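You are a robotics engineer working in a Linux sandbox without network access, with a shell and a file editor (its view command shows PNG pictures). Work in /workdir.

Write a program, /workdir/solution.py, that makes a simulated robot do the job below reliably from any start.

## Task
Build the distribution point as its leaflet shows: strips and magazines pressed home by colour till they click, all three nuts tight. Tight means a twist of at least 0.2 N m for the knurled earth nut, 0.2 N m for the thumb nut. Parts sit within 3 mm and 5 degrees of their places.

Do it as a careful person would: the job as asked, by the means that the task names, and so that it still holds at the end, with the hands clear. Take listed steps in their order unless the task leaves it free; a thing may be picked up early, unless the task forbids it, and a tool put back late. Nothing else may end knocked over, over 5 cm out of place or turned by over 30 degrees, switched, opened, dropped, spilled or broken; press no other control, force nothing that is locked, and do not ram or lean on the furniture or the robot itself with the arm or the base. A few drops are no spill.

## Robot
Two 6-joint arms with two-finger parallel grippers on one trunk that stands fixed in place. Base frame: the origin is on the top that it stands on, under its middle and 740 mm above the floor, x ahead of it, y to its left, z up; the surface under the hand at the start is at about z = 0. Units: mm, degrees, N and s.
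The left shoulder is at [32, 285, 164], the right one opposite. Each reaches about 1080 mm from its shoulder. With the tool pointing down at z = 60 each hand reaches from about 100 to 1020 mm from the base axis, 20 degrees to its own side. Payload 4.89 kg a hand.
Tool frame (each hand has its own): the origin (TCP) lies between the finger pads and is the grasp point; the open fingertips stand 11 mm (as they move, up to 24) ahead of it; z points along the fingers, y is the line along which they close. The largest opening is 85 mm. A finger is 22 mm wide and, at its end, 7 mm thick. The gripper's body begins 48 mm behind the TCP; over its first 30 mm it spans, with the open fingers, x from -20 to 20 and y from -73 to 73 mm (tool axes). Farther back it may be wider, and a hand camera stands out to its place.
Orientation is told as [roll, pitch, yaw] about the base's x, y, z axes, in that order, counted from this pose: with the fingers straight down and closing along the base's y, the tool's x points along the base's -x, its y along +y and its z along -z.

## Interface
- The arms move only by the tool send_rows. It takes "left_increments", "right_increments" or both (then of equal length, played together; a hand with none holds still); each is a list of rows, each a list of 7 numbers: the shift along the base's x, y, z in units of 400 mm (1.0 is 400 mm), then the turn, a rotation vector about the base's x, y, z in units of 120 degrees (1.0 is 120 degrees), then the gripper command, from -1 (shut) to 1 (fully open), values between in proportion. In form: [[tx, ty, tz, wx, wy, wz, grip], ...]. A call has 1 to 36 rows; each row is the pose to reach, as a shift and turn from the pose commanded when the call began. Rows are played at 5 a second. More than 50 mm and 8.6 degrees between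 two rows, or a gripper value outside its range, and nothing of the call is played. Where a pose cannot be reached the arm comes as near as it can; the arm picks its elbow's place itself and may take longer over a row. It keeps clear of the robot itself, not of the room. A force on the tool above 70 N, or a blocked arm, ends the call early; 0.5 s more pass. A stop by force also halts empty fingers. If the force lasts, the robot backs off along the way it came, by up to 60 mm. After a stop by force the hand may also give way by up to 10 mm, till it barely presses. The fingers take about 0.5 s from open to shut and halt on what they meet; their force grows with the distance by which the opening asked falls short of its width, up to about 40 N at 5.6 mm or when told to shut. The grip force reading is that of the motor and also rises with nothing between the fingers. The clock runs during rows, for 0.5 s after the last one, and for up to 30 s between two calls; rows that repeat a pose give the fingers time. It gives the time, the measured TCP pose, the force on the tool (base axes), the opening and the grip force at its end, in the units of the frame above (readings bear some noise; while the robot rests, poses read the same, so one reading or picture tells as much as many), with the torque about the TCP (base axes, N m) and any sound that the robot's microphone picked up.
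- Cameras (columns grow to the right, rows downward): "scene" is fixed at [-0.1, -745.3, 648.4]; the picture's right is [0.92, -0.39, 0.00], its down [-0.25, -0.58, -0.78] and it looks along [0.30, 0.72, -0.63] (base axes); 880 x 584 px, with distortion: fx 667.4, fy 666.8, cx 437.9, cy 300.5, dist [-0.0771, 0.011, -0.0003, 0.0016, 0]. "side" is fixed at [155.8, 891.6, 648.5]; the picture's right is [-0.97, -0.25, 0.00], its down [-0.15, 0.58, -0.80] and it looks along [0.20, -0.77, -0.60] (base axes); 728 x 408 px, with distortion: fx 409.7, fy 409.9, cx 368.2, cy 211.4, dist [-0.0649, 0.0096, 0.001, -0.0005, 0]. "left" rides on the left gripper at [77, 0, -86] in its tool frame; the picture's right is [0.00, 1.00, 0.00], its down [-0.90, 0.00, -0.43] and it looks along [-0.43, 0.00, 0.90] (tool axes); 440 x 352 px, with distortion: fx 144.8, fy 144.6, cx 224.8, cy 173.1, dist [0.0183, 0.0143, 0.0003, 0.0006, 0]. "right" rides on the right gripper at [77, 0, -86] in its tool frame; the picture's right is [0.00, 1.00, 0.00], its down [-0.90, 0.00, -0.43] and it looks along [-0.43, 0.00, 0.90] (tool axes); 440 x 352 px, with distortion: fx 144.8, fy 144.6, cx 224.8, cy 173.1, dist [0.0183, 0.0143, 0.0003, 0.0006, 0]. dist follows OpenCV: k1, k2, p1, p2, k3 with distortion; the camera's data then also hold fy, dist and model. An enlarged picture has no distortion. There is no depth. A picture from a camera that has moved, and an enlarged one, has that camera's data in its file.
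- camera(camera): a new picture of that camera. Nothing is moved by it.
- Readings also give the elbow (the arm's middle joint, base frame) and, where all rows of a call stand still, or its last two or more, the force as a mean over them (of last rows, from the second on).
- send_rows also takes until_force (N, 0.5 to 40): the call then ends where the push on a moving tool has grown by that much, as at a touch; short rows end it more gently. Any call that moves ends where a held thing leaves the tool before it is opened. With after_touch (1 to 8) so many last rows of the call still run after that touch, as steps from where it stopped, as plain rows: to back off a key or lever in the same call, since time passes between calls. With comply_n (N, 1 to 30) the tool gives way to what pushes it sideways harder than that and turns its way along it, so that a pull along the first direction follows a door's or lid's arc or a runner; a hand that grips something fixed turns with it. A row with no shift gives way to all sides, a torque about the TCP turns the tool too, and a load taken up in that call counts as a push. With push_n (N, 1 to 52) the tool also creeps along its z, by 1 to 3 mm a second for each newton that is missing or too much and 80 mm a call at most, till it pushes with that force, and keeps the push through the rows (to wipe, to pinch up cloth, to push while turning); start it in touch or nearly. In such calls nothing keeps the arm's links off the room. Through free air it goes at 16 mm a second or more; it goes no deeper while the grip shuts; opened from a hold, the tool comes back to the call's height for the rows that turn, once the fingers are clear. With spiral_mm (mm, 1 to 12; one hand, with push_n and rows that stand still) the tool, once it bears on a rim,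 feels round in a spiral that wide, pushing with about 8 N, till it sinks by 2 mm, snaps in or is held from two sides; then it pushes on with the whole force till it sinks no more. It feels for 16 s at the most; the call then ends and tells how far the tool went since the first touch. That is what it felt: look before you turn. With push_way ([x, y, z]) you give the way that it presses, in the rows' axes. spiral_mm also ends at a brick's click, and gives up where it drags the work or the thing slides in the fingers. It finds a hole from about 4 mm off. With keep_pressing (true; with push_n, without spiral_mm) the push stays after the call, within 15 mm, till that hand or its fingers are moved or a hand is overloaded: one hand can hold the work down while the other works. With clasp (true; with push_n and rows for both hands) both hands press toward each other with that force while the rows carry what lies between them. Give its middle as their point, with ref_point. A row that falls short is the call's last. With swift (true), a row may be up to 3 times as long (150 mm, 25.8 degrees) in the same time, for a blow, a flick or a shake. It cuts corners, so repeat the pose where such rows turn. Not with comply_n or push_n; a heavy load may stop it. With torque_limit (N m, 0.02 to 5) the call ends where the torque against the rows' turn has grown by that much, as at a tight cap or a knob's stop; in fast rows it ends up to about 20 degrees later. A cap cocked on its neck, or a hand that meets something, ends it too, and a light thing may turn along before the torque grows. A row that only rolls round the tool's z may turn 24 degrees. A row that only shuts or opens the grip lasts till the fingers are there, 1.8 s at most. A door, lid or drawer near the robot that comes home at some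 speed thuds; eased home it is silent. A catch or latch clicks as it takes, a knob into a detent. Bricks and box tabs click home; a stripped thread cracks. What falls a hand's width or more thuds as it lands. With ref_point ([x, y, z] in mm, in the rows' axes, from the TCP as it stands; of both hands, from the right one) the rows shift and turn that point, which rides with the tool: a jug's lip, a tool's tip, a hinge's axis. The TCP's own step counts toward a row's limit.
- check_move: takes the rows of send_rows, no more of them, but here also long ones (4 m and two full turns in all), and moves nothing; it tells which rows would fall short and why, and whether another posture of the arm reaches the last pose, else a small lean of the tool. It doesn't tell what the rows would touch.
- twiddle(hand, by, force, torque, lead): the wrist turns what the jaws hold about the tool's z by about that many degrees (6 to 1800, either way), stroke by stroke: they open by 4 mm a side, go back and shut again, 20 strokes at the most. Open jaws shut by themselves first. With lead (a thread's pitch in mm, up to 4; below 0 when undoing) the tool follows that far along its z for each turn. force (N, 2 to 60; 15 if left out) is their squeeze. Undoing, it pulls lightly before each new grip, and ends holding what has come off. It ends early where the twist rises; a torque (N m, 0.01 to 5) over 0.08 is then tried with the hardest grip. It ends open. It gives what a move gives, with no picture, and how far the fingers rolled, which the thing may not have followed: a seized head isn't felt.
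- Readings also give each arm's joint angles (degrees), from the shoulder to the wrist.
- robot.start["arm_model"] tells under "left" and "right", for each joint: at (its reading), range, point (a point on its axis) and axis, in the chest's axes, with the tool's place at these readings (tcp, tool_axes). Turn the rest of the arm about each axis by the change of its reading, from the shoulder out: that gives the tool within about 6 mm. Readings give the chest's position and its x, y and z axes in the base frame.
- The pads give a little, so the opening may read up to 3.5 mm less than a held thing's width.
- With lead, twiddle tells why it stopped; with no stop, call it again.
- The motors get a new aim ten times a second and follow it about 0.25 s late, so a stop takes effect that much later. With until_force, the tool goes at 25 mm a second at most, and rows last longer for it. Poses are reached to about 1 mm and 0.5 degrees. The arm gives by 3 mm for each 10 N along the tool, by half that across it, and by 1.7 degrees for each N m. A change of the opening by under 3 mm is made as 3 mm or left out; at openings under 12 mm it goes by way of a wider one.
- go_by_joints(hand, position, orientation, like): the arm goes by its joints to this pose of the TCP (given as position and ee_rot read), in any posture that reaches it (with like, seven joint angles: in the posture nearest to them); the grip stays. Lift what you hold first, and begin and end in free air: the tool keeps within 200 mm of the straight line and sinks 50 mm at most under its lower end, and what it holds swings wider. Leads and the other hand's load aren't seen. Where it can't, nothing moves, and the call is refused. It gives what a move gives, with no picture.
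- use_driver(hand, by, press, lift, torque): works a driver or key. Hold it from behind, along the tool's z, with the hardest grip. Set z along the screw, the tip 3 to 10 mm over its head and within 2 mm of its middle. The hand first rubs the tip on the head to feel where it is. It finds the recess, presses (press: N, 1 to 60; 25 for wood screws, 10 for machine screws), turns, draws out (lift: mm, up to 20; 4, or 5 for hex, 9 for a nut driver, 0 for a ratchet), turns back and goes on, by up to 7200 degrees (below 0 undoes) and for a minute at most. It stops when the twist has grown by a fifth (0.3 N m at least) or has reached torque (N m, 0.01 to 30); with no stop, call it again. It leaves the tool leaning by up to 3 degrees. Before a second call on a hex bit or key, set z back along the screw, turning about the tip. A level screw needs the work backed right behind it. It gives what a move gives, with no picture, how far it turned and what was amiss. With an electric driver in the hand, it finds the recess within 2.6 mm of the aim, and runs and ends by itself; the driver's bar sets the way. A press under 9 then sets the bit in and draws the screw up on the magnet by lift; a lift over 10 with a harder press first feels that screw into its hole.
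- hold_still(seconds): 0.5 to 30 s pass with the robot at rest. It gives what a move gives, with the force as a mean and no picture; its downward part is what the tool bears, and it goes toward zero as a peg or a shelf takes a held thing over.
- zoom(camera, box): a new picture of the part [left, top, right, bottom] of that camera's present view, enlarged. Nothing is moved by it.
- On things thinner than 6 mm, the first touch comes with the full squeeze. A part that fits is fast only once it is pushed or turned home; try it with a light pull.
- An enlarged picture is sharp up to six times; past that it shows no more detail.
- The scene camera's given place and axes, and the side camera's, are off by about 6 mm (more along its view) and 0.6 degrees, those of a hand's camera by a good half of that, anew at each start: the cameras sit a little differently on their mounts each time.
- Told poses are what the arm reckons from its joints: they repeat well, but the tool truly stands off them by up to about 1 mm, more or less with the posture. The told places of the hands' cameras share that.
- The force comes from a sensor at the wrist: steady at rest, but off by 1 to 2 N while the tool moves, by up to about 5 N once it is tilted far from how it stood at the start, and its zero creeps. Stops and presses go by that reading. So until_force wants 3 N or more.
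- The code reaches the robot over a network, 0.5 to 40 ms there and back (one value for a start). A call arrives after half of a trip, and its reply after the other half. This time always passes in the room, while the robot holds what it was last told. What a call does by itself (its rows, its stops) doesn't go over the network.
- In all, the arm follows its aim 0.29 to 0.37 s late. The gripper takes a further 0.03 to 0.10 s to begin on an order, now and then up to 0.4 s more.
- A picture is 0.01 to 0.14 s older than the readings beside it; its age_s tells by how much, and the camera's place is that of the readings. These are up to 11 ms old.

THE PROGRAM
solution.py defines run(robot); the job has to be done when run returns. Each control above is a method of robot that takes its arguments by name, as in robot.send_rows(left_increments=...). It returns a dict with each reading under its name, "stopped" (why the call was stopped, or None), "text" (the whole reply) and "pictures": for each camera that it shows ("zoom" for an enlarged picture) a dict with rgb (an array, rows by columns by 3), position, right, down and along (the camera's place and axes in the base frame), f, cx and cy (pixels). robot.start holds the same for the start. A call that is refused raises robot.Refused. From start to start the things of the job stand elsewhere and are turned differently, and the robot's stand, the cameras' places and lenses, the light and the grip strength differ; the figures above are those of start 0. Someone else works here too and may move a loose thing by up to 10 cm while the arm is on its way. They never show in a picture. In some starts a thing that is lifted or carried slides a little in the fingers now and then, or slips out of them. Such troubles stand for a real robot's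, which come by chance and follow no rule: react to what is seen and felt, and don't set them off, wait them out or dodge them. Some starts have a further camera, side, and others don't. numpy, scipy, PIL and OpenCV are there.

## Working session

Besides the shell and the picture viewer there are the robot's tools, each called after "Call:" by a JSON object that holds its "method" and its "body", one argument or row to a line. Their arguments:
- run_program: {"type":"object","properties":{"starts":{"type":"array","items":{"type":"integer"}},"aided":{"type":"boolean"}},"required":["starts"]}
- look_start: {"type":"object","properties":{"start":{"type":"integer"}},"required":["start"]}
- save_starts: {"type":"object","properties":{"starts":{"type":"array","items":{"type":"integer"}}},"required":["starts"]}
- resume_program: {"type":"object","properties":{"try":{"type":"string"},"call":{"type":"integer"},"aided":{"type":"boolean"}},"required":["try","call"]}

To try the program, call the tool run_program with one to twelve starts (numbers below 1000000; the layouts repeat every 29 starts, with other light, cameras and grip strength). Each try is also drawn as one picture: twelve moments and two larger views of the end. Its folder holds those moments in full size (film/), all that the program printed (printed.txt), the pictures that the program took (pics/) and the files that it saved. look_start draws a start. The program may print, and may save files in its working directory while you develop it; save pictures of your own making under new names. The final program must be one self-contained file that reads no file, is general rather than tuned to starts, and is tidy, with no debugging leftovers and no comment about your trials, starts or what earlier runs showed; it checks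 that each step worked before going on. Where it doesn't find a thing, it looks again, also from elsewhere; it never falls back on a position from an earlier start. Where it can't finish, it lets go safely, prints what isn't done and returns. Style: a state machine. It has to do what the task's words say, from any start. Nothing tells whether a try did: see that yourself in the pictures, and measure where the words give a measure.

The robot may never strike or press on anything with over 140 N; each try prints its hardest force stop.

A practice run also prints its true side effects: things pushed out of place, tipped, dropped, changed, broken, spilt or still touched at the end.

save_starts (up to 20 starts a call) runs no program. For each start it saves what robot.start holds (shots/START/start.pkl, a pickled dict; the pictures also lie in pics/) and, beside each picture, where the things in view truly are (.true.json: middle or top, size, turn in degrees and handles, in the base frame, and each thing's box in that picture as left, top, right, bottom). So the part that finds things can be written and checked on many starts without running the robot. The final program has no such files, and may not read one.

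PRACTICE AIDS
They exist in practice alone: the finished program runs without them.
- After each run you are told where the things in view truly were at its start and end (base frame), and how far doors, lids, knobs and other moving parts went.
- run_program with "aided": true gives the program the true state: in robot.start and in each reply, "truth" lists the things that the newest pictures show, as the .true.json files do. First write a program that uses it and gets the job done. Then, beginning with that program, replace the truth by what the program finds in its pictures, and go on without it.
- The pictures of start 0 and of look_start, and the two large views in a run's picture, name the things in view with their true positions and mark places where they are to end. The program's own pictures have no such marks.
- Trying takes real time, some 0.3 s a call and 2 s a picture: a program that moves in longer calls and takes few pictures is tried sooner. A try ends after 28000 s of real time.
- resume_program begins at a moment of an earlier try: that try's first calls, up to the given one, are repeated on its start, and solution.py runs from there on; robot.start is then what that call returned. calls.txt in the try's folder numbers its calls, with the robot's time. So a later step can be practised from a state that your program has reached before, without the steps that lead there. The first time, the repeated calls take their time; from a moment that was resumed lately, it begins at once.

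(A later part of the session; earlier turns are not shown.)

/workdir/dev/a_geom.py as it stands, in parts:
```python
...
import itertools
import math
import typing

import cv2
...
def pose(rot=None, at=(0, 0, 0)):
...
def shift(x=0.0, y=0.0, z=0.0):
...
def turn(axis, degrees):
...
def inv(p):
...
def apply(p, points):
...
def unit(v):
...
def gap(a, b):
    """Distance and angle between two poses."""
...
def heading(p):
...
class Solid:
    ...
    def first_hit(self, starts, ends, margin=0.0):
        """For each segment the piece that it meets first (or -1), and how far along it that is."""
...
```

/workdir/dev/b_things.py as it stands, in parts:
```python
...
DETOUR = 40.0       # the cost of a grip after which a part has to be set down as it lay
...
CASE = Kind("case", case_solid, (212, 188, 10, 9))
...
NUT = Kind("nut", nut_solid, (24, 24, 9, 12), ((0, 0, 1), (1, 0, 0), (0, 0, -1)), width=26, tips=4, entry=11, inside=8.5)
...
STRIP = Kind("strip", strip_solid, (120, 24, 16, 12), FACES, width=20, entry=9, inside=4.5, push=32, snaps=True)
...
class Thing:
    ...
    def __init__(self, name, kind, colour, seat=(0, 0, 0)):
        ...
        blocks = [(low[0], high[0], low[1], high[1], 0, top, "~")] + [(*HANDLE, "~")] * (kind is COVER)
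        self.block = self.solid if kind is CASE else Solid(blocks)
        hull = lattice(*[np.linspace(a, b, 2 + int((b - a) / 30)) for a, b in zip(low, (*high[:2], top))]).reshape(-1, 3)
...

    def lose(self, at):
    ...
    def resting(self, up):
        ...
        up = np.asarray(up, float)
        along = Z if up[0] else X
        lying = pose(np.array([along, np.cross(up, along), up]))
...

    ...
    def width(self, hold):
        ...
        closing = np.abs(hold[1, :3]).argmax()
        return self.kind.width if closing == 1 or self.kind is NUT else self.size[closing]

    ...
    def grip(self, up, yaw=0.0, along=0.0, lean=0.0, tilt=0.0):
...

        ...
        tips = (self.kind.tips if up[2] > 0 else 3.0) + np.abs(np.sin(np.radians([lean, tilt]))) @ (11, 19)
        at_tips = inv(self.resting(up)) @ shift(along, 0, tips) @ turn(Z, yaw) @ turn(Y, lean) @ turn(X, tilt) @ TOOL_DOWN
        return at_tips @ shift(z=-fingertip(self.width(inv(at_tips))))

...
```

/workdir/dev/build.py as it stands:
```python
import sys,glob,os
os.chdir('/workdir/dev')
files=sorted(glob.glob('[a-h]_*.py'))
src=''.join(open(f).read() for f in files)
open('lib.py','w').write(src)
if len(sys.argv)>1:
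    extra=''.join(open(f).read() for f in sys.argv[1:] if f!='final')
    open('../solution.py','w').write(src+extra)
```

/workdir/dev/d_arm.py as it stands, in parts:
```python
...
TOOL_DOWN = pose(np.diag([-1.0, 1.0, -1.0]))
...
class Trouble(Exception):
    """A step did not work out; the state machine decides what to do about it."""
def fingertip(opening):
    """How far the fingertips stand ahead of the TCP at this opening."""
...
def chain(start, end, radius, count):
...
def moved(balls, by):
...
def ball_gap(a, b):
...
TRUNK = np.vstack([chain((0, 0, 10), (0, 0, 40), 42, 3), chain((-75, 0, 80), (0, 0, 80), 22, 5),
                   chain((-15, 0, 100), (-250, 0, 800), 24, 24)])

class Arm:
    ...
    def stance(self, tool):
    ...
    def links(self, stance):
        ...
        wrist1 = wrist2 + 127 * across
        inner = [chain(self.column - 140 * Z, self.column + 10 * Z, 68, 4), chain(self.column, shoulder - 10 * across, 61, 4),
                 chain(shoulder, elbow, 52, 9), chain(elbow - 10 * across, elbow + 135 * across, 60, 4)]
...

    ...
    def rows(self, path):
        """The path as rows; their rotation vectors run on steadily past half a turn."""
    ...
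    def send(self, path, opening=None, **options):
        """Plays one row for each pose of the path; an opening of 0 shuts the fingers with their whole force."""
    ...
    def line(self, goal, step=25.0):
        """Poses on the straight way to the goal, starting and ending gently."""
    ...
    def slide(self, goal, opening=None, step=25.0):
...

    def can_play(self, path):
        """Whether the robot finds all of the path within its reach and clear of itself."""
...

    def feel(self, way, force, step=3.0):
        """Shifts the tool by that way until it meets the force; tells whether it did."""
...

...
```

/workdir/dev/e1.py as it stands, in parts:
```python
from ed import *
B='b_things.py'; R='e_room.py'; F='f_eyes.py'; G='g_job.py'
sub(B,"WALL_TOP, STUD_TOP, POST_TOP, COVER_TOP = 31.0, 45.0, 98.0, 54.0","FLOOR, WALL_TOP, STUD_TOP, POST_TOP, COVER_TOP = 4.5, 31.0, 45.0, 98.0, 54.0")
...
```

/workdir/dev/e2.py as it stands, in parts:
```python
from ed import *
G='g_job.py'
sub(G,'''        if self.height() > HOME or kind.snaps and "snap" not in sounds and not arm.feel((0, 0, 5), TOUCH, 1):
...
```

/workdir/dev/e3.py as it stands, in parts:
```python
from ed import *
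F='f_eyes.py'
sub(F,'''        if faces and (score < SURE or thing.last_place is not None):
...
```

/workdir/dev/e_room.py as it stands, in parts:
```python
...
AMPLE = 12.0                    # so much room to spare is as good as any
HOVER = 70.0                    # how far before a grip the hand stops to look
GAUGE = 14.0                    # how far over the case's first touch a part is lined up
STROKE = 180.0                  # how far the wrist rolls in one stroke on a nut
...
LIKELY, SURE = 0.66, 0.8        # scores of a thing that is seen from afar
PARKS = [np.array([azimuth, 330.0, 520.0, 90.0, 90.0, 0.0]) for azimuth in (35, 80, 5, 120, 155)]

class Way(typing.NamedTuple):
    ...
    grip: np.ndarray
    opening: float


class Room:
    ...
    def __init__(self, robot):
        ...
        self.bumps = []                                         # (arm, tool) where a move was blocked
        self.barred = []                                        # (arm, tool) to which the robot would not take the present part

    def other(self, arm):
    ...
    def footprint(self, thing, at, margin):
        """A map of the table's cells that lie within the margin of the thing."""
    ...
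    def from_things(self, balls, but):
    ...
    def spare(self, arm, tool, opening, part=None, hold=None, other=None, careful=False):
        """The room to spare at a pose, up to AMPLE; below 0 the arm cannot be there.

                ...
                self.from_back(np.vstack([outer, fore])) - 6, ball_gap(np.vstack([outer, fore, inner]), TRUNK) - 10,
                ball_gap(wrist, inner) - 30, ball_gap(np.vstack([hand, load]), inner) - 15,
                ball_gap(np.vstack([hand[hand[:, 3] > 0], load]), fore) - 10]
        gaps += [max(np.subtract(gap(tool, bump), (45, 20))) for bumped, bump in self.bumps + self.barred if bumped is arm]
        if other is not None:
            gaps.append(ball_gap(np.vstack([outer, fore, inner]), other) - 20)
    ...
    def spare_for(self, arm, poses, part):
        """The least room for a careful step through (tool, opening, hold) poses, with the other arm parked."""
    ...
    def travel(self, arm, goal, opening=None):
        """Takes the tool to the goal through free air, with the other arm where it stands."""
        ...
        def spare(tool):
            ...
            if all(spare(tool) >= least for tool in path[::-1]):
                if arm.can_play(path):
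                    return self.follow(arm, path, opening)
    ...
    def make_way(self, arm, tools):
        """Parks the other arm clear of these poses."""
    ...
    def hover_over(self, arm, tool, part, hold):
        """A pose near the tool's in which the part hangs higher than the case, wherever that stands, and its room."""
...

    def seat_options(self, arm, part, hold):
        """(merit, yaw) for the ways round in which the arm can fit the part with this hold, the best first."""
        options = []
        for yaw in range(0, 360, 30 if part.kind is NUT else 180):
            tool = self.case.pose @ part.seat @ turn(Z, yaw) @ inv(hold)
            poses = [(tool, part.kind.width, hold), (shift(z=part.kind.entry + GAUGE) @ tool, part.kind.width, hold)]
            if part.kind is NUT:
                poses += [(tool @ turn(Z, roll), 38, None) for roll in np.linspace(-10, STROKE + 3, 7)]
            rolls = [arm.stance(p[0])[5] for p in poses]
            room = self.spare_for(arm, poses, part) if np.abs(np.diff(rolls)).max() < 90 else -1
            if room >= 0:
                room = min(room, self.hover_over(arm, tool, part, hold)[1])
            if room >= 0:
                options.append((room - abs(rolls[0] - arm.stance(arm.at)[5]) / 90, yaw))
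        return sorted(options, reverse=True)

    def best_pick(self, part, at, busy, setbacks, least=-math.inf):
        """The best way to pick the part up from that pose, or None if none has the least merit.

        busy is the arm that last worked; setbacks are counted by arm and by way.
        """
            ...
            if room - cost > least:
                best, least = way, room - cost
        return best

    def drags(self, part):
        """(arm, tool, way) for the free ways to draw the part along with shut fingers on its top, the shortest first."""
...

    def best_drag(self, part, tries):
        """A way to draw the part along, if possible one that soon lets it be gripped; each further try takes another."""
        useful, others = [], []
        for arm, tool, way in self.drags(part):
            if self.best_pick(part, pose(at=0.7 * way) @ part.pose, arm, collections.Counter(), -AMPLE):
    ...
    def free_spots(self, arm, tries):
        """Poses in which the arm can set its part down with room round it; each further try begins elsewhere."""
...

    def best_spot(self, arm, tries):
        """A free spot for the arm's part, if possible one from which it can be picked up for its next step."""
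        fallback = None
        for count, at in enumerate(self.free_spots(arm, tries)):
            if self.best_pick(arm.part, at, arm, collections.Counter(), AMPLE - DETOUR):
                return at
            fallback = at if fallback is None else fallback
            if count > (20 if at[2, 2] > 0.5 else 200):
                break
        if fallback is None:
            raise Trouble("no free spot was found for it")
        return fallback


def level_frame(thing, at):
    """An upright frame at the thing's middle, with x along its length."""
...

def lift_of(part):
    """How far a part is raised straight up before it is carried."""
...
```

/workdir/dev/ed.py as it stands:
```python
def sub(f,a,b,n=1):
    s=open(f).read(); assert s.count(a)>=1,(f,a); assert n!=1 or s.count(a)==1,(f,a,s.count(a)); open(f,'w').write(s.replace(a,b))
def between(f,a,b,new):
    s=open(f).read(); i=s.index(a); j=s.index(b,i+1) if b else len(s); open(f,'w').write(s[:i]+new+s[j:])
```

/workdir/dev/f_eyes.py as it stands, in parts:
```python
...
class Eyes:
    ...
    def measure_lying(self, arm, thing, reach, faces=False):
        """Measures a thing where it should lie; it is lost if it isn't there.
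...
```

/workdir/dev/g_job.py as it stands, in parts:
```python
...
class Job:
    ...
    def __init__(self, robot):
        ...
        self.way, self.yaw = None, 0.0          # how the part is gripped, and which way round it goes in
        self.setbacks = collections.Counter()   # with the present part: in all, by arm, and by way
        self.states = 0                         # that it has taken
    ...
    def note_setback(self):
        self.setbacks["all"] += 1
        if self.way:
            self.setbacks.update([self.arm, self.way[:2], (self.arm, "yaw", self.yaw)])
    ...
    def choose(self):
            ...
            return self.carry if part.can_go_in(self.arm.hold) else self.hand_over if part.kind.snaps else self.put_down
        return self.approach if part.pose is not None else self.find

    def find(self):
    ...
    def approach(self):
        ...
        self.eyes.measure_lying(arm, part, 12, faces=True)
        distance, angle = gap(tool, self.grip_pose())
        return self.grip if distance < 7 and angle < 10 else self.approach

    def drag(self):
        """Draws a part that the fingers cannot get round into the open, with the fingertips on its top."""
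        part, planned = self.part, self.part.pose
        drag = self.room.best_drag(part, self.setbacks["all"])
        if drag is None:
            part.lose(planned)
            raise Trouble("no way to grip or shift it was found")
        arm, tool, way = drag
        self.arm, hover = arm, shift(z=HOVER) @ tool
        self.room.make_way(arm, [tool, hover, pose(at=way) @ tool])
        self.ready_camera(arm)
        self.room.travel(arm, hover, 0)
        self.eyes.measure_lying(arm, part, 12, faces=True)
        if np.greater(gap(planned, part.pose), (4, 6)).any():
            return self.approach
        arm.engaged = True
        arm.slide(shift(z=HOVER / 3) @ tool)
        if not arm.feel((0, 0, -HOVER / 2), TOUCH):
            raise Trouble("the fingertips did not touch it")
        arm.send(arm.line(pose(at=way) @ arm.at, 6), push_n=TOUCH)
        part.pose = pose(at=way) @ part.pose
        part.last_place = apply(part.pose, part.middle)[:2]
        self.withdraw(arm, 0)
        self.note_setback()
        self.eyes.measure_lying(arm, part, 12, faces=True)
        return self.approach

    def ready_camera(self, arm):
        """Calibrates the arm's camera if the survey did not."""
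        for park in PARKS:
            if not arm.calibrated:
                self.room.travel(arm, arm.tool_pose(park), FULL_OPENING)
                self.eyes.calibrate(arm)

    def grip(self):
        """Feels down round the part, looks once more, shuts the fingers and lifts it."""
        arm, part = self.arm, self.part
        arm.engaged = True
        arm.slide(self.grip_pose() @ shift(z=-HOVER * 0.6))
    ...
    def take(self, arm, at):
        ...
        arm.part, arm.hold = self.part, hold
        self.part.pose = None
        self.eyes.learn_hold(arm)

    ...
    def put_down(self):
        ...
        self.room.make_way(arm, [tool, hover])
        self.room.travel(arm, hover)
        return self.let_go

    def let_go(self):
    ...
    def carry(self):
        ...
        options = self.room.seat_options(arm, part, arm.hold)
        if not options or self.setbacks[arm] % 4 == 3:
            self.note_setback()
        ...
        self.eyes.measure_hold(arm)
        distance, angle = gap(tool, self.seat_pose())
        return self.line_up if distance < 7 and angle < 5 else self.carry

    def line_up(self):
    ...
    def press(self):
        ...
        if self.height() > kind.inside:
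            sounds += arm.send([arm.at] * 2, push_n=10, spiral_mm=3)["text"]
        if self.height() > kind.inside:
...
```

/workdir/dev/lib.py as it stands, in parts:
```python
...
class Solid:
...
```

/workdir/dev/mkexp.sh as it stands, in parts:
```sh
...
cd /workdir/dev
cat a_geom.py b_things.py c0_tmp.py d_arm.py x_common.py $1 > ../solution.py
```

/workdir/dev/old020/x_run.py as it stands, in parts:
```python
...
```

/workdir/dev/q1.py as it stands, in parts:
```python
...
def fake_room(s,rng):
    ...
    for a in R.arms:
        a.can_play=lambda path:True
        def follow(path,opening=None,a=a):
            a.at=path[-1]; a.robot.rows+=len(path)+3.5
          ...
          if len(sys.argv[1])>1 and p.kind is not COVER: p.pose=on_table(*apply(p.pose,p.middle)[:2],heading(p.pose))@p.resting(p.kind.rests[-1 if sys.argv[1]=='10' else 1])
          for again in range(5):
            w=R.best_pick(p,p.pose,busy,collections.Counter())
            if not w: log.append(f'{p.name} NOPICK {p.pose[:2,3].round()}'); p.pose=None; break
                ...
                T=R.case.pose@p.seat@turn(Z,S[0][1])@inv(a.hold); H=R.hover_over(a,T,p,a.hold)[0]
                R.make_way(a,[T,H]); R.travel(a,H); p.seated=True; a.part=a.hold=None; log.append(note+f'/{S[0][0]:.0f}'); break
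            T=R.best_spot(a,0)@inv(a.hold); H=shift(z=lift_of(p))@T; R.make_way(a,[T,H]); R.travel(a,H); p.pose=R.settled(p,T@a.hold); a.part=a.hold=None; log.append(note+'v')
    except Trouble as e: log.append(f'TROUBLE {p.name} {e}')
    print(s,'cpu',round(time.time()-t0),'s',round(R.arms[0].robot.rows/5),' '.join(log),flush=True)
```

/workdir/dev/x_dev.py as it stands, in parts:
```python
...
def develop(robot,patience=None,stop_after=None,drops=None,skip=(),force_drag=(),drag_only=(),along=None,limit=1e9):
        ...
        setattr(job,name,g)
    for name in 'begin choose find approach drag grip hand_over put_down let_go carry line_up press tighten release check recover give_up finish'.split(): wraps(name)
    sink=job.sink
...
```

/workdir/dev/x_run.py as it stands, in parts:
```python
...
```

```bash
cd /workdir/dev; cat > e4.py <<'E'
from ed import *
A='a_geom.py'; B='b_things.py'; D='d_arm.py'; R='e_room.py'; F='f_eyes.py'; G='g_job.py'
sub(A,"import math\n","import math\nimport re\n")
sub(B,"along = Z if up[0] else X","along = Z if up[0] or up[1] and self.kind is NUT else X")
sub(B,"return self.kind.width if closing == 1 or self.kind is NUT else self.size[closing]","return self.kind.width if closing == 1 else self.size[closing]")
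sub(B,"turn(Z, yaw) @ turn(Y, lean) @ turn(X, tilt) @ TOOL_DOWN","turn(Z, yaw) @ turn(X, tilt) @ turn(Y, lean) @ TOOL_DOWN")
sub(D,"chain((-15, 0, 100), (-250, 0, 800), 24, 24)","chain((-7, 0, 100), (-180, 0, 800), 20, 24)")
sub(D,"inner = [chain(self.column - 140 * Z, self.column + 10 * Z, 68, 4), chain(self.column, shoulder - 10 * across, 61, 4),",
      "inner = [chain(self.column - 140 * Z, self.column - 100 * Z, 78, 2), chain(self.column - 40 * Z, self.column + 10 * Z, 62, 2),\n                 chain(self.column, shoulder - 10 * across, 61, 4),")
between(D,"    def can_play(self","    def feel(",'''    def refusal(self, path):
        """The first pose of the path that the robot finds out of reach or too near itself, or None."""
        path = [path[i] for i in np.linspace(0, len(path) - 1, min(len(path), 30)).round().astype(int)]
        reply = self.robot.check_move(**{self.side + "_increments": self.rows(path)})
        short = re.search(r"would fall short: row (\\d+)", reply["text"])
        return path[int(short[1]) - 1] if short else None

''')
sub(R,"        self.barred = []                                        # (arm, tool) to which the robot would not take the present part\n",
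      "        self.barred = []                                        # (arm, tool) that the robot refused for the present part\n")
sub(R,"ball_gap(np.vstack([hand, load]), inner) - 15,","ball_gap(np.vstack([hand, load]), inner) - 19,")
sub(R,"load]), fore) - 10]","load]), fore) - 17]")
sub(R,"        gaps += [max(np.subtract(gap(tool, bump), (45, 20))) for bumped, bump in self.bumps + self.barred if bumped is arm]\n",
"""        for poses, within in ((self.bumps, (45, 20)), (self.barred, (25, 10))):
            gaps += [-1.5 for whose, where in poses if whose is arm and np.less(gap(tool, where), within).all()]
""")
between(R,"                if arm.can_play(path):","    def follow(",'''                refused = arm.refusal(path)
                if refused is None:
                    return self.follow(arm, path, opening)
                refusals += 1
                self.barred.append((arm, refused if refusals < 8 else goal))
                if refusals == 8:
                    break
        raise Trouble(f"no free way was found for the {arm.side} arm")

    def require(self, arm, tools):
        """Makes sure that the robot will take the arm on to these poses, which are near it."""
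        refused = arm.refusal(tools)
        if refused is not None:
            self.barred.append((arm, refused))
            raise Trouble(f"the {arm.side} arm would come too near the robot")

''')
between(R,"    def seat_options(","    def best_pick(",'''    def seat_options(self, arm, part, hold):
        """(merit, yaw) for the ways round in which the arm can fit the part with this hold, the best first."""
        options = []
        for yaw in range(0, 360, 30 if part.kind is NUT else 180):
            tool = self.case.pose @ part.seat @ turn(Z, yaw) @ inv(hold)
            poses = fitting_poses(part, tool, hold)
            rolls = [arm.stance(p[0])[5] for p in poses]
            room = self.spare_for(arm, poses, part) if np.abs(np.diff(rolls)).max() < 90 else -1
            if room >= 0:
                room = min(room, self.hover_over(arm, tool, part, hold)[1])
            if room >= 0:
                options.append((room - abs(rolls[0] - arm.stance(arm.at)[5]) / 90, yaw))
        return sorted(options, reverse=True)

    def is_roomy(self, part):
        """Whether an arm has room to fit the part without leaning far."""
        holds = [inv(part.grip(Z, lean=lean)) for lean in ((0,) if part.kind is NUT else (0, 30, -30))]
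        return any(merit > 3 for hold in holds for arm in self.arms for merit, _ in self.seat_options(arm, part, hold))

''')
sub(R,'''def lift_of(part):''','''def fitting_poses(part, tool, hold):
    """(tool, opening, hold) for the poses that the hand goes through as it fits a part with the tool there."""
    strokes = [(tool @ turn(Z, roll), 38, None) for roll in np.linspace(-10, STROKE + 3, 7) if part.kind is NUT]
    return [(shift(z=z) @ tool, part.kind.width, hold) for z in (part.kind.entry + GAUGE, 0)] + strokes


def lift_of(part):''')
sub(R,"    opening: float\n","    opening: float\n    merit: float = 0.0\n")
sub(R,"best, least = way, room - cost","best, least = way._replace(merit=room - cost), room - cost")
between(R,"    def drags(self","    def best_drag(",'''    def touches(self, thing, way):
        """Poses from which shut fingers can draw the thing that way: on a part's top, or behind the case's wall."""
        frame = level_frame(thing, thing.pose)
        offsets = [(0, 0), (0, 5), (0, -5), (thing.size[0] / 4, 0), (-thing.size[0] / 4, 0)]
        if thing is self.case:
            offsets = sorted(HOOKS, key=lambda hook: -unit(frame[:3, :2] @ hook) @ way)[:3]
        for offset in offsets:
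            above, below = apply(inv(thing.pose) @ frame, [[(*offset, 50)], [(*offset, -50)]])
            top = 50 - 100 * np.nan_to_num(thing.block.first_hit(above, below)[1][0], posinf=0.5)
            yield from (frame @ shift(*offset, top + fingertip(0)) @ turn(Z, spin) @ TOOL_DOWN for spin in range(0, 360, 45))

    def drags(self, thing, distances):
        """(arm, tool, way) for the free ways to draw the thing along, the shortest first."""
        at = thing.pose
        for distance, yaw in itertools.product(distances, range(0, 360, 30)):
            way = turn(Z, heading(at) + yaw)[:3, 0] * distance
            steps = [pose(at=way * share) for share in np.linspace(0, 1, distance // 10 + 1)]
            gaps = [self.from_things(moved(thing.rim, step @ at), thing) for step in steps]
            if min(gaps) > min(gaps[0], 2) - 1 and self.bare[self.footprint(thing, steps[-1] @ at, 15) > 0].mean() > 0.9:
                free = ((arm, tool, way) for tool in self.touches(thing, way) for arm in self.arms
                        if self.spare_for(arm, [(step @ tool, 0, None) for step in (*steps, shift(z=HOVER))], thing) > 2
                        and (thing is not self.case or self.spare(arm, shift(z=3) @ tool, 0, careful=True) > 2))
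                yield from itertools.islice(free, 1)

    def best_shift(self):
        """The shortest of the ways to draw the case along that make most of its empty seats roomy, if any helps."""
        def roomy(way):
            self.case.pose = pose(at=way) @ start
            return sum(self.is_roomy(part) for part in self.parts if not part.done)

        start, drags = self.case.pose, [(None, None, 0 * Z), *self.drags(self.case, (30, 45))]
        best = max(drags, key=lambda drag: roomy(0.85 * drag[2]))
        self.case.pose = start
        return best if best[0] else None

''')
sub(R,"in self.drags(part):","in self.drags(part, (40, 70, 100)):")
sub(R,"PARKS = [","HOOKS = [(0, 73), *itertools.product((-84, 84), (-73, -30, 30, 73)), (-45, -73), (45, -73)]     # free spots by the case's walls\nPARKS = [")
between(R,"    def best_spot(","def level_frame(",'''    def best_spot(self, arm, tries):
        """A free spot for the arm's part, if possible one from which it can well be picked up for its next step."""
        best, least = None, AMPLE - DETOUR
        for count, at in enumerate(self.free_spots(arm, tries)):
            way = self.best_pick(arm.part, at, arm, collections.Counter(), least)
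            if way or best is None:
                best, least = at, way.merit + 2 if way else least
            if least > -5 or count > (20 if at[2, 2] > 0.5 or least > AMPLE - DETOUR else 200):
                break
        if best is None:
            raise Trouble("no free spot was found for it")
        return best


''')
# job
sub(G,'''        self.setbacks["all"] += 1
''','''        self.setbacks.update(["all", "hold"])
''')
sub(G,"# with the present part: in all, by arm, and by way","# with the present part: in all, with its hold, by arm, by way, by the case")
sub(G,"        return self.approach if part.pose is not None else self.find\n",
'''        if part.pose is None:
            return self.find
        return self.approach if self.setbacks["case"] > 2 or self.room.is_roomy(part) else self.shift_case
''')
sub(G,'''        distance, angle = gap(tool, self.grip_pose())
        return self.grip if distance < 7 and angle < 10 else self.approach
''','''        if np.greater(gap(tool, self.grip_pose()), (7, 10)).any():
            return self.approach
        self.room.require(arm, [self.grip_pose()])
        return self.grip
''')
between(G,"    def drag(self):","    def ready_camera(",'''    def drag(self):
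        """Draws a part that the fingers cannot get round into the open."""
        drag = self.room.best_drag(self.part, self.setbacks["all"])
        if drag is None:
            self.part.lose(self.part.pose)
            raise Trouble("no way to grip or shift it was found")
        self.draw(self.part, *drag)
        return self.choose

    def shift_case(self):
        """Draws the case a little aside, where it stands so near the robot that no hand has room at the seat."""
        drag = self.room.best_shift()
        self.setbacks["case"] += 1 if drag else 3
        if drag:
            self.draw(self.case, *drag)
        return self.choose

    def draw(self, thing, arm, tool, way):
        """Sets the shut fingertips on the thing and draws it that way, if it lies where it was thought to."""
        self.arm, planned = arm, thing.pose
        self.room.make_way(arm, [tool, shift(z=HOVER) @ tool, pose(at=way) @ tool])
        self.ready_camera(arm)
        self.room.travel(arm, shift(z=HOVER) @ tool, 0)
        self.eyes.measure_lying(arm, thing, 12, faces=thing is self.part)
        if np.greater(gap(planned, thing.pose), (3, 6)).any():
            return
        arm.engaged = True
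        arm.slide(shift(z=HOVER / 2) @ tool)
        if not arm.feel((0, 0, -HOVER / 2 - 12), TOUCH):
            raise Trouble("the fingertips did not touch it")
        arm.send(arm.line(pose(at=way) @ arm.at, 6), push_n=TOUCH)
        thing.pose = pose(at=way) @ thing.pose
        thing.last_place = apply(thing.pose, thing.middle)[:2]
        self.withdraw(arm, 0)
        self.note_setback()
        self.eyes.measure_lying(arm, thing, 12, faces=thing is self.part)

''')
sub(G,"        self.part.pose = None\n","        self.part.pose, self.setbacks[\"hold\"] = None, 0\n")
sub(G,'''        self.room.travel(arm, hover)
        return self.let_go''','''        self.room.travel(arm, hover)
        self.room.require(arm, [tool])
        return self.let_go''')
sub(G,"if not options or self.setbacks[arm] % 4 == 3:","if not options or self.setbacks[\"hold\"] > 2:")
sub(G,'''        distance, angle = gap(tool, self.seat_pose())
        return self.line_up if distance < 7 and angle < 5 else self.carry
''','''        if np.greater(gap(tool, self.seat_pose()), (7, 5)).any():
            return self.carry
        self.room.require(arm, [step[0] for step in fitting_poses(part, shift(z=-3) @ self.seat_pose(), arm.hold)])
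        return self.line_up
''')
sub(G,"push_n=10, spiral_mm=3)","push_n=10, spiral_mm=3, push_way=[0, 0, -1])")
sub('x_dev.py',"approach drag grip","approach drag shift_case grip")
sub('q1.py',"a.can_play=lambda path:True","a.refusal=lambda path:None")
sub('q1.py',"          for again in range(5):\n","""          if not R.is_roomy(p):
            t1=time.time(); d=R.best_shift(); log.append(f'TIGHT {p.name} {d and (d[0].side,d[2].round())} {time.time()-t1:.0f}s')
            if d: R.case.pose=pose(at=0.85*d[2])@R.case.pose
          for again in range(5):
""")
sub('q1.py',"p.seated=True; a.part","p.seated=p.done=True; a.part")
E
python3 e4.py; python3 build.py; (python3 q1.py 0 $(seq 0 14) > /tmp/a.txt 2>&1 & python3 q1.py 0 $(seq 15 28) > /tmp/b.txt 2>&1; wait); cat /tmp/a.txt /tmp/b.txt | cut -c1-260
```

```text
0 cpu 46 s 143 r/10 r/12 r/11 r/10 r>12/11 l/12 l/12 TIGHT green magazine None 14s l>12/1 TIGHT orange magazine None 11s l/2 TIGHT blue magazine None 8s r/1 r/11 r/11 r/12
1 cpu 34 s 122 r/11 r/12 r/11 r/12 l>12/11 r/12 r/12 TIGHT green magazine None 10s r>12/1 TIGHT orange magazine None 8s l/2 TIGHT blue magazine None 6s r/2 r/11 r/12 r/12
2 cpu 37 s 131 r/11 r/11 r/12 r/12 r/12 r>12/11 l/12 TIGHT green magazine None 12s r/2 TIGHT orange magazine None 10s l>12/1 TIGHT blue magazine None 7s l/1 l/11 l/12 l/11
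3 cpu 35 s 170 l/11 l/11 ln/11 l/12 l/12 l>12/11 r>12/11 TIGHT green magazine None 10s l>11/1 TIGHT orange magazine None 8s r>11/1 TIGHT blue magazine None 6s l/1 l/12 l/11 l/10
4 cpu 34 s 152 l/11 l/11 l/11 r/12 r>12/11 l>12/11 r/12 TIGHT green magazine None 10s r>12/1 TIGHT orange magazine None 8s r/2 TIGHT blue magazine None 6s l/1 l/11 l/12 l/12
5 cpu 36 s 141 r/10 r/10 r/11 r/12 r>12/11 l/12 l/12 TIGHT green magazine None 11s l>11/1 TIGHT orange magazine None 9s l/2 TIGHT blue magazine None 7s r/1 r/12 r/12 r/12
6 cpu 38 s 112 rL12/11 r/12 r/12 r/12 r/12 r/12 l/12 TIGHT green magazine None 12s l/1 TIGHT orange magazine None 10s rL15>12/1 TIGHT blue magazine None 7s l/1 l/11 l/11 l/12
7 cpu 42 s 190 l/11 l/12 l/11 l/12 l>12/11 r>11/11 l>11/11 TIGHT green magazine None 12s l>12/1 TIGHT orange magazine None 10s l/2 TIGHT blue magazine None 7s l/2 r/11 r/11 r/12
8 cpu 30 s 142 r/11 r/11 r/11 r/12 r/11 r>12/11 l/11 TIGHT green magazine None 8s l/2 TIGHT orange magazine None 7s l>12/2 TIGHT blue magazine None 5s r>12/1 r/12 r/12 r/12
9 cpu 33 s 137 r/11 r/12 r/11 r/11 r/12 r>12/11 l/12 TIGHT green magazine None 10s r/2 TIGHT orange magazine None 8s l>12/1 TIGHT blue magazine None 6s l/1 l/12 l/12 l/10
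10 cpu 32 s 129 r/10 r/11 r/12 r/12 r/11 r/11 r/12 TIGHT green magazine None 9s l>12/1 TIGHT orange magazine None 8s ln/2 TIGHT blue magazine None 6s l/2 l/12 l/12 l/12
11 cpu 34 s 188 r/11 r/12 l/11 r/11 l/12 r>12/11 l>12/11 TIGHT green magazine None 10s rL15>12/1 TIGHT orange magazine None 9s l>11/1 TIGHT blue magazine None 7s rL30/2 r/11 r/12 r/12
12 cpu 40 s 149 l/11 l/11 l/11 r/11 r>12/11 ln/12 l/12 TIGHT green magazine None 12s l/1 TIGHT orange magazine None 10s r>12/1 TIGHT blue magazine None 7s l>12/1 r/12 r/11 r/12
13 cpu 36 s 166 r/11 r/11 r/11 r/11 r>12/11 l/12 l>12/11 TIGHT green magazine None 11s r>12/1 TIGHT orange magazine None 9s l/1 TIGHT blue magazine None 7s l>12/1 l/12 l/11 l/11
14 cpu 36 s 173 r/10 r/11 l/12 r/12 l>11/12 r/12 l/11 TIGHT green magazine None 11s r>11/2 TIGHT orange magazine None 9s rL15/1 TIGHT blue magazine None 7s l/2 l/11 l/10 l/12
15 cpu 43 s 154 r/11 r/12 lL22/11 lL12n/12 l>11/11 r>12/11 l/12 TIGHT green magazine None 12s r/2 TIGHT orange magazine None 10s r/2 TIGHT blue magazine None 7s r>12/1 l/11 l/11 l/12
16 cpu 50 s 229 rL30/2 rv l/11 TIGHT first grommet ('right', array([  1., -30.,   0.])) 14s rL30/7 rv lL15/4 r>12/10 rL15/12 r>7v r/12 TIGHT green magazine None 9s r/1 TIGHT orange magazine None 7s r/1 TIGHT blue magazine None 6s r>7v r/2 rL15/11 r/12 r/12
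17 cpu 36 s 153 r/11 r/11 r/12 r/11 r/11 r>11/12 l>11/12 TIGHT green magazine None 11s r/1 TIGHT orange magazine None 9s r>12/2 TIGHT blue magazine None 7s l>12/2 r/12 r/11 r/12
18 cpu 38 s 151 l/11 l/11 l/12 l/11 lL15/12 r>12/11 l/12 TIGHT green magazine None 12s l/1 TIGHT orange magazine None 9s rL15/2 TIGHT blue magazine None 7s rL30>12/1 l/11 r/12 r/12
19 cpu 39 s 165 earth bar NOPICK [ 582. -487.] r/4 rL30/3 r/5 r/10 l/12 l>11/11 TIGHT green magazine None 12s r/2 TIGHT orange magazine None 9s r>11/1 TIGHT blue magazine None 7s rL15>12/1 l/12 l/11 r/12
20 cpu 22 s 76 rL30/1 lL12n/11 TIGHT first grommet ('right', array([ 22., -21.,   0.])) 15s rv l/11 TROUBLE second grommet no free way was found for the left arm
21 cpu 39 s 161 l/10 l/11 l/11 l/11 l/12 l>12/11 r>12/11 TIGHT green magazine None 12s r/1 TIGHT orange magazine None 10s r/1 TIGHT blue magazine None 7s l>11/1 r/12 l/10 l/12
22 cpu 40 s 123 l/10 l/12 r/11 r/12 r>12/11 l/12 l/12 TIGHT green magazine None 13s ln/1 TIGHT orange magazine None 10s l/1 TIGHT blue magazine None 7s rL15>12/1 l/11 l/12 l/12
23 cpu 36 s 138 r/11 r/12 r/11 r/12 r/12 r/12 r/12 TIGHT green magazine None 10s r>12/1 TIGHT orange magazine None 9s l>11/1 TIGHT blue magazine None 7s l/1 l/11 l/12 l/12
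24 cpu 37 s 136 r/11 r/12 r/12 r/12 r/12 r/12 r>12/11 TIGHT green magazine None 12s l/1 TIGHT orange magazine None 10s l>12/1 TIGHT blue magazine None 7s r/2 l/11 l/11 l/12
25 cpu 35 s 131 r/11 r/12 rL30/12 r/11 r>12/11 l/12 l>12/11 TIGHT green magazine None 11s r/2 TIGHT orange magazine None 9s l/1 TIGHT blue magazine None 7s l/1 r/11 r/11 r/11
26 cpu 39 s 122 rL19/11 r/11 r/12 r/12 r>12/12 l/11 l/11 TIGHT green magazine None 12s l>12/2 TIGHT orange magazine None 9s r/1 TIGHT blue magazine None 7s l/2 l/11 l/12 l/12
27 cpu 32 s 157 l/11 l/12 l/12 r/11 r/12 r/12 r>12/11 TIGHT green magazine None 9s l/1 TIGHT orange magazine None 8s l>11/1 TIGHT blue magazine None 6s l/1 l/12 l/10 l/12
28 cpu 36 s 160 r/11 r/11 r/12 r/11 r/11 r/11 l>12/12 TIGHT green magazine None 11s r/1 TIGHT orange magazine None 9s lL15>12/2 TIGHT blue magazine None 7s l>11/2 r/11 r/11 r/12
```

```bash
cd /workdir/dev; python3 - <<'E'
from ed import *
sub('b_things.py',"self.block = self.solid if kind is CASE else Solid(blocks)","self.block = self.sketch if kind is STRIP else self.solid if kind is CASE else Solid(blocks)")
sub('e_room.py',"merit > 3 for hold","merit > 2 for hold")
sub('q1.py',"    except Trouble as e: log.append(f'TROUBLE {p.name} {e}')","""    except Trouble as e:
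        log.append(f'TROUBLE {p.name} {e}')
        import traceback; print([(f.name,f.lineno) for f in traceback.extract_tb(e.__traceback__)],[(a.stance(a.at).round(),a.at[:3,3].round()) for a in R.arms]); pickle.dump((s,[a.at for a in R.arms],R.case.pose,e.__traceback__.tb_frame.f_locals['T']),open('/tmp/t.pkl','wb'))""")
E
python3 build.py; python3 q1.py 0 20 16 1
```

```text
[('<module>', 39), ('travel', 1208)] [(array([  5., 330., 520.,  90.,  90.,  -0.]), array([ 401., -315.,  442.])), (array([-70., 844., 225.,  90.,  90.,  -4.]), array([ 226., -419.,  147.]))]
20 cpu 27 s 76 rL30/1 lL12n/11 TIGHT first grommet ('right', array([ 22., -21.,   0.])) 18s rv l/11 TROUBLE second grommet no free way was found for the left arm
16 cpu 26 s 229 rL30/2 rv l/11 TIGHT first grommet ('right', array([  1., -30.,   0.])) 13s rL30/7 rv lL15/4 r>12/10 rL15/12 r>7v r/12 r/5 r/5 r>7v r/6 rL15/11 r/12 r/12
1 cpu 9 s 122 r/11 r/12 r/11 r/12 l>12/11 r/12 r/12 r>12/5 l/6 r/6 r/11 r/12 r/12
```

```bash
cd /workdir/dev; ls; wc -l [a-g]_*.py x_dev.py x_run.py
```

```text
a_geom.py
b_things.py
base.py
build.py
c_vision.bak
c_vision.py
cal0.pkl
cal1.pkl
calR.pkl
colours.pkl
d_arm.py
dv.py
e1.py
e2.py
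e3.py
e4.py
e_room.py
ed.py
f_eyes.py
fv.py
g_job.py
k1.py
k2.py
k3.py
lib.py
m1.py
m10.py
m2.py
m3.py
m4.py
m5.py
m6.py
m7.py
m8.py
m9.py
meas.py
mkexp.sh
mkrun.py
mont.py
mounts.pkl
old020
old021
old022
ovm.py
p1.py
p2.py
p3.py
p4.py
p5.py
q1.py
q2.py
q3.py
q4.py
q5.py
q6.py
rows1.pkl
rows11.pkl
sl.py
t1.py
t10.py
t11.py
t12.py
t13.py
t14.py
t2.py
t3.py
t4.py
t5.py
t6.py
t7.py
t8.py
t9.py
x1.py
x2.py
x3.py
x4.py
x5.py
x6.py
x7.py
x8.py
x_common.py
x_dev.py
x_probe.py
x_run.py
   240 a_geom.py
   224 b_things.py
   269 c_vision.py
   243 d_arm.py
   456 e_room.py
   256 f_eyes.py
   403 g_job.py
   122 x_dev.py
     3 x_run.py
  2216 total
```

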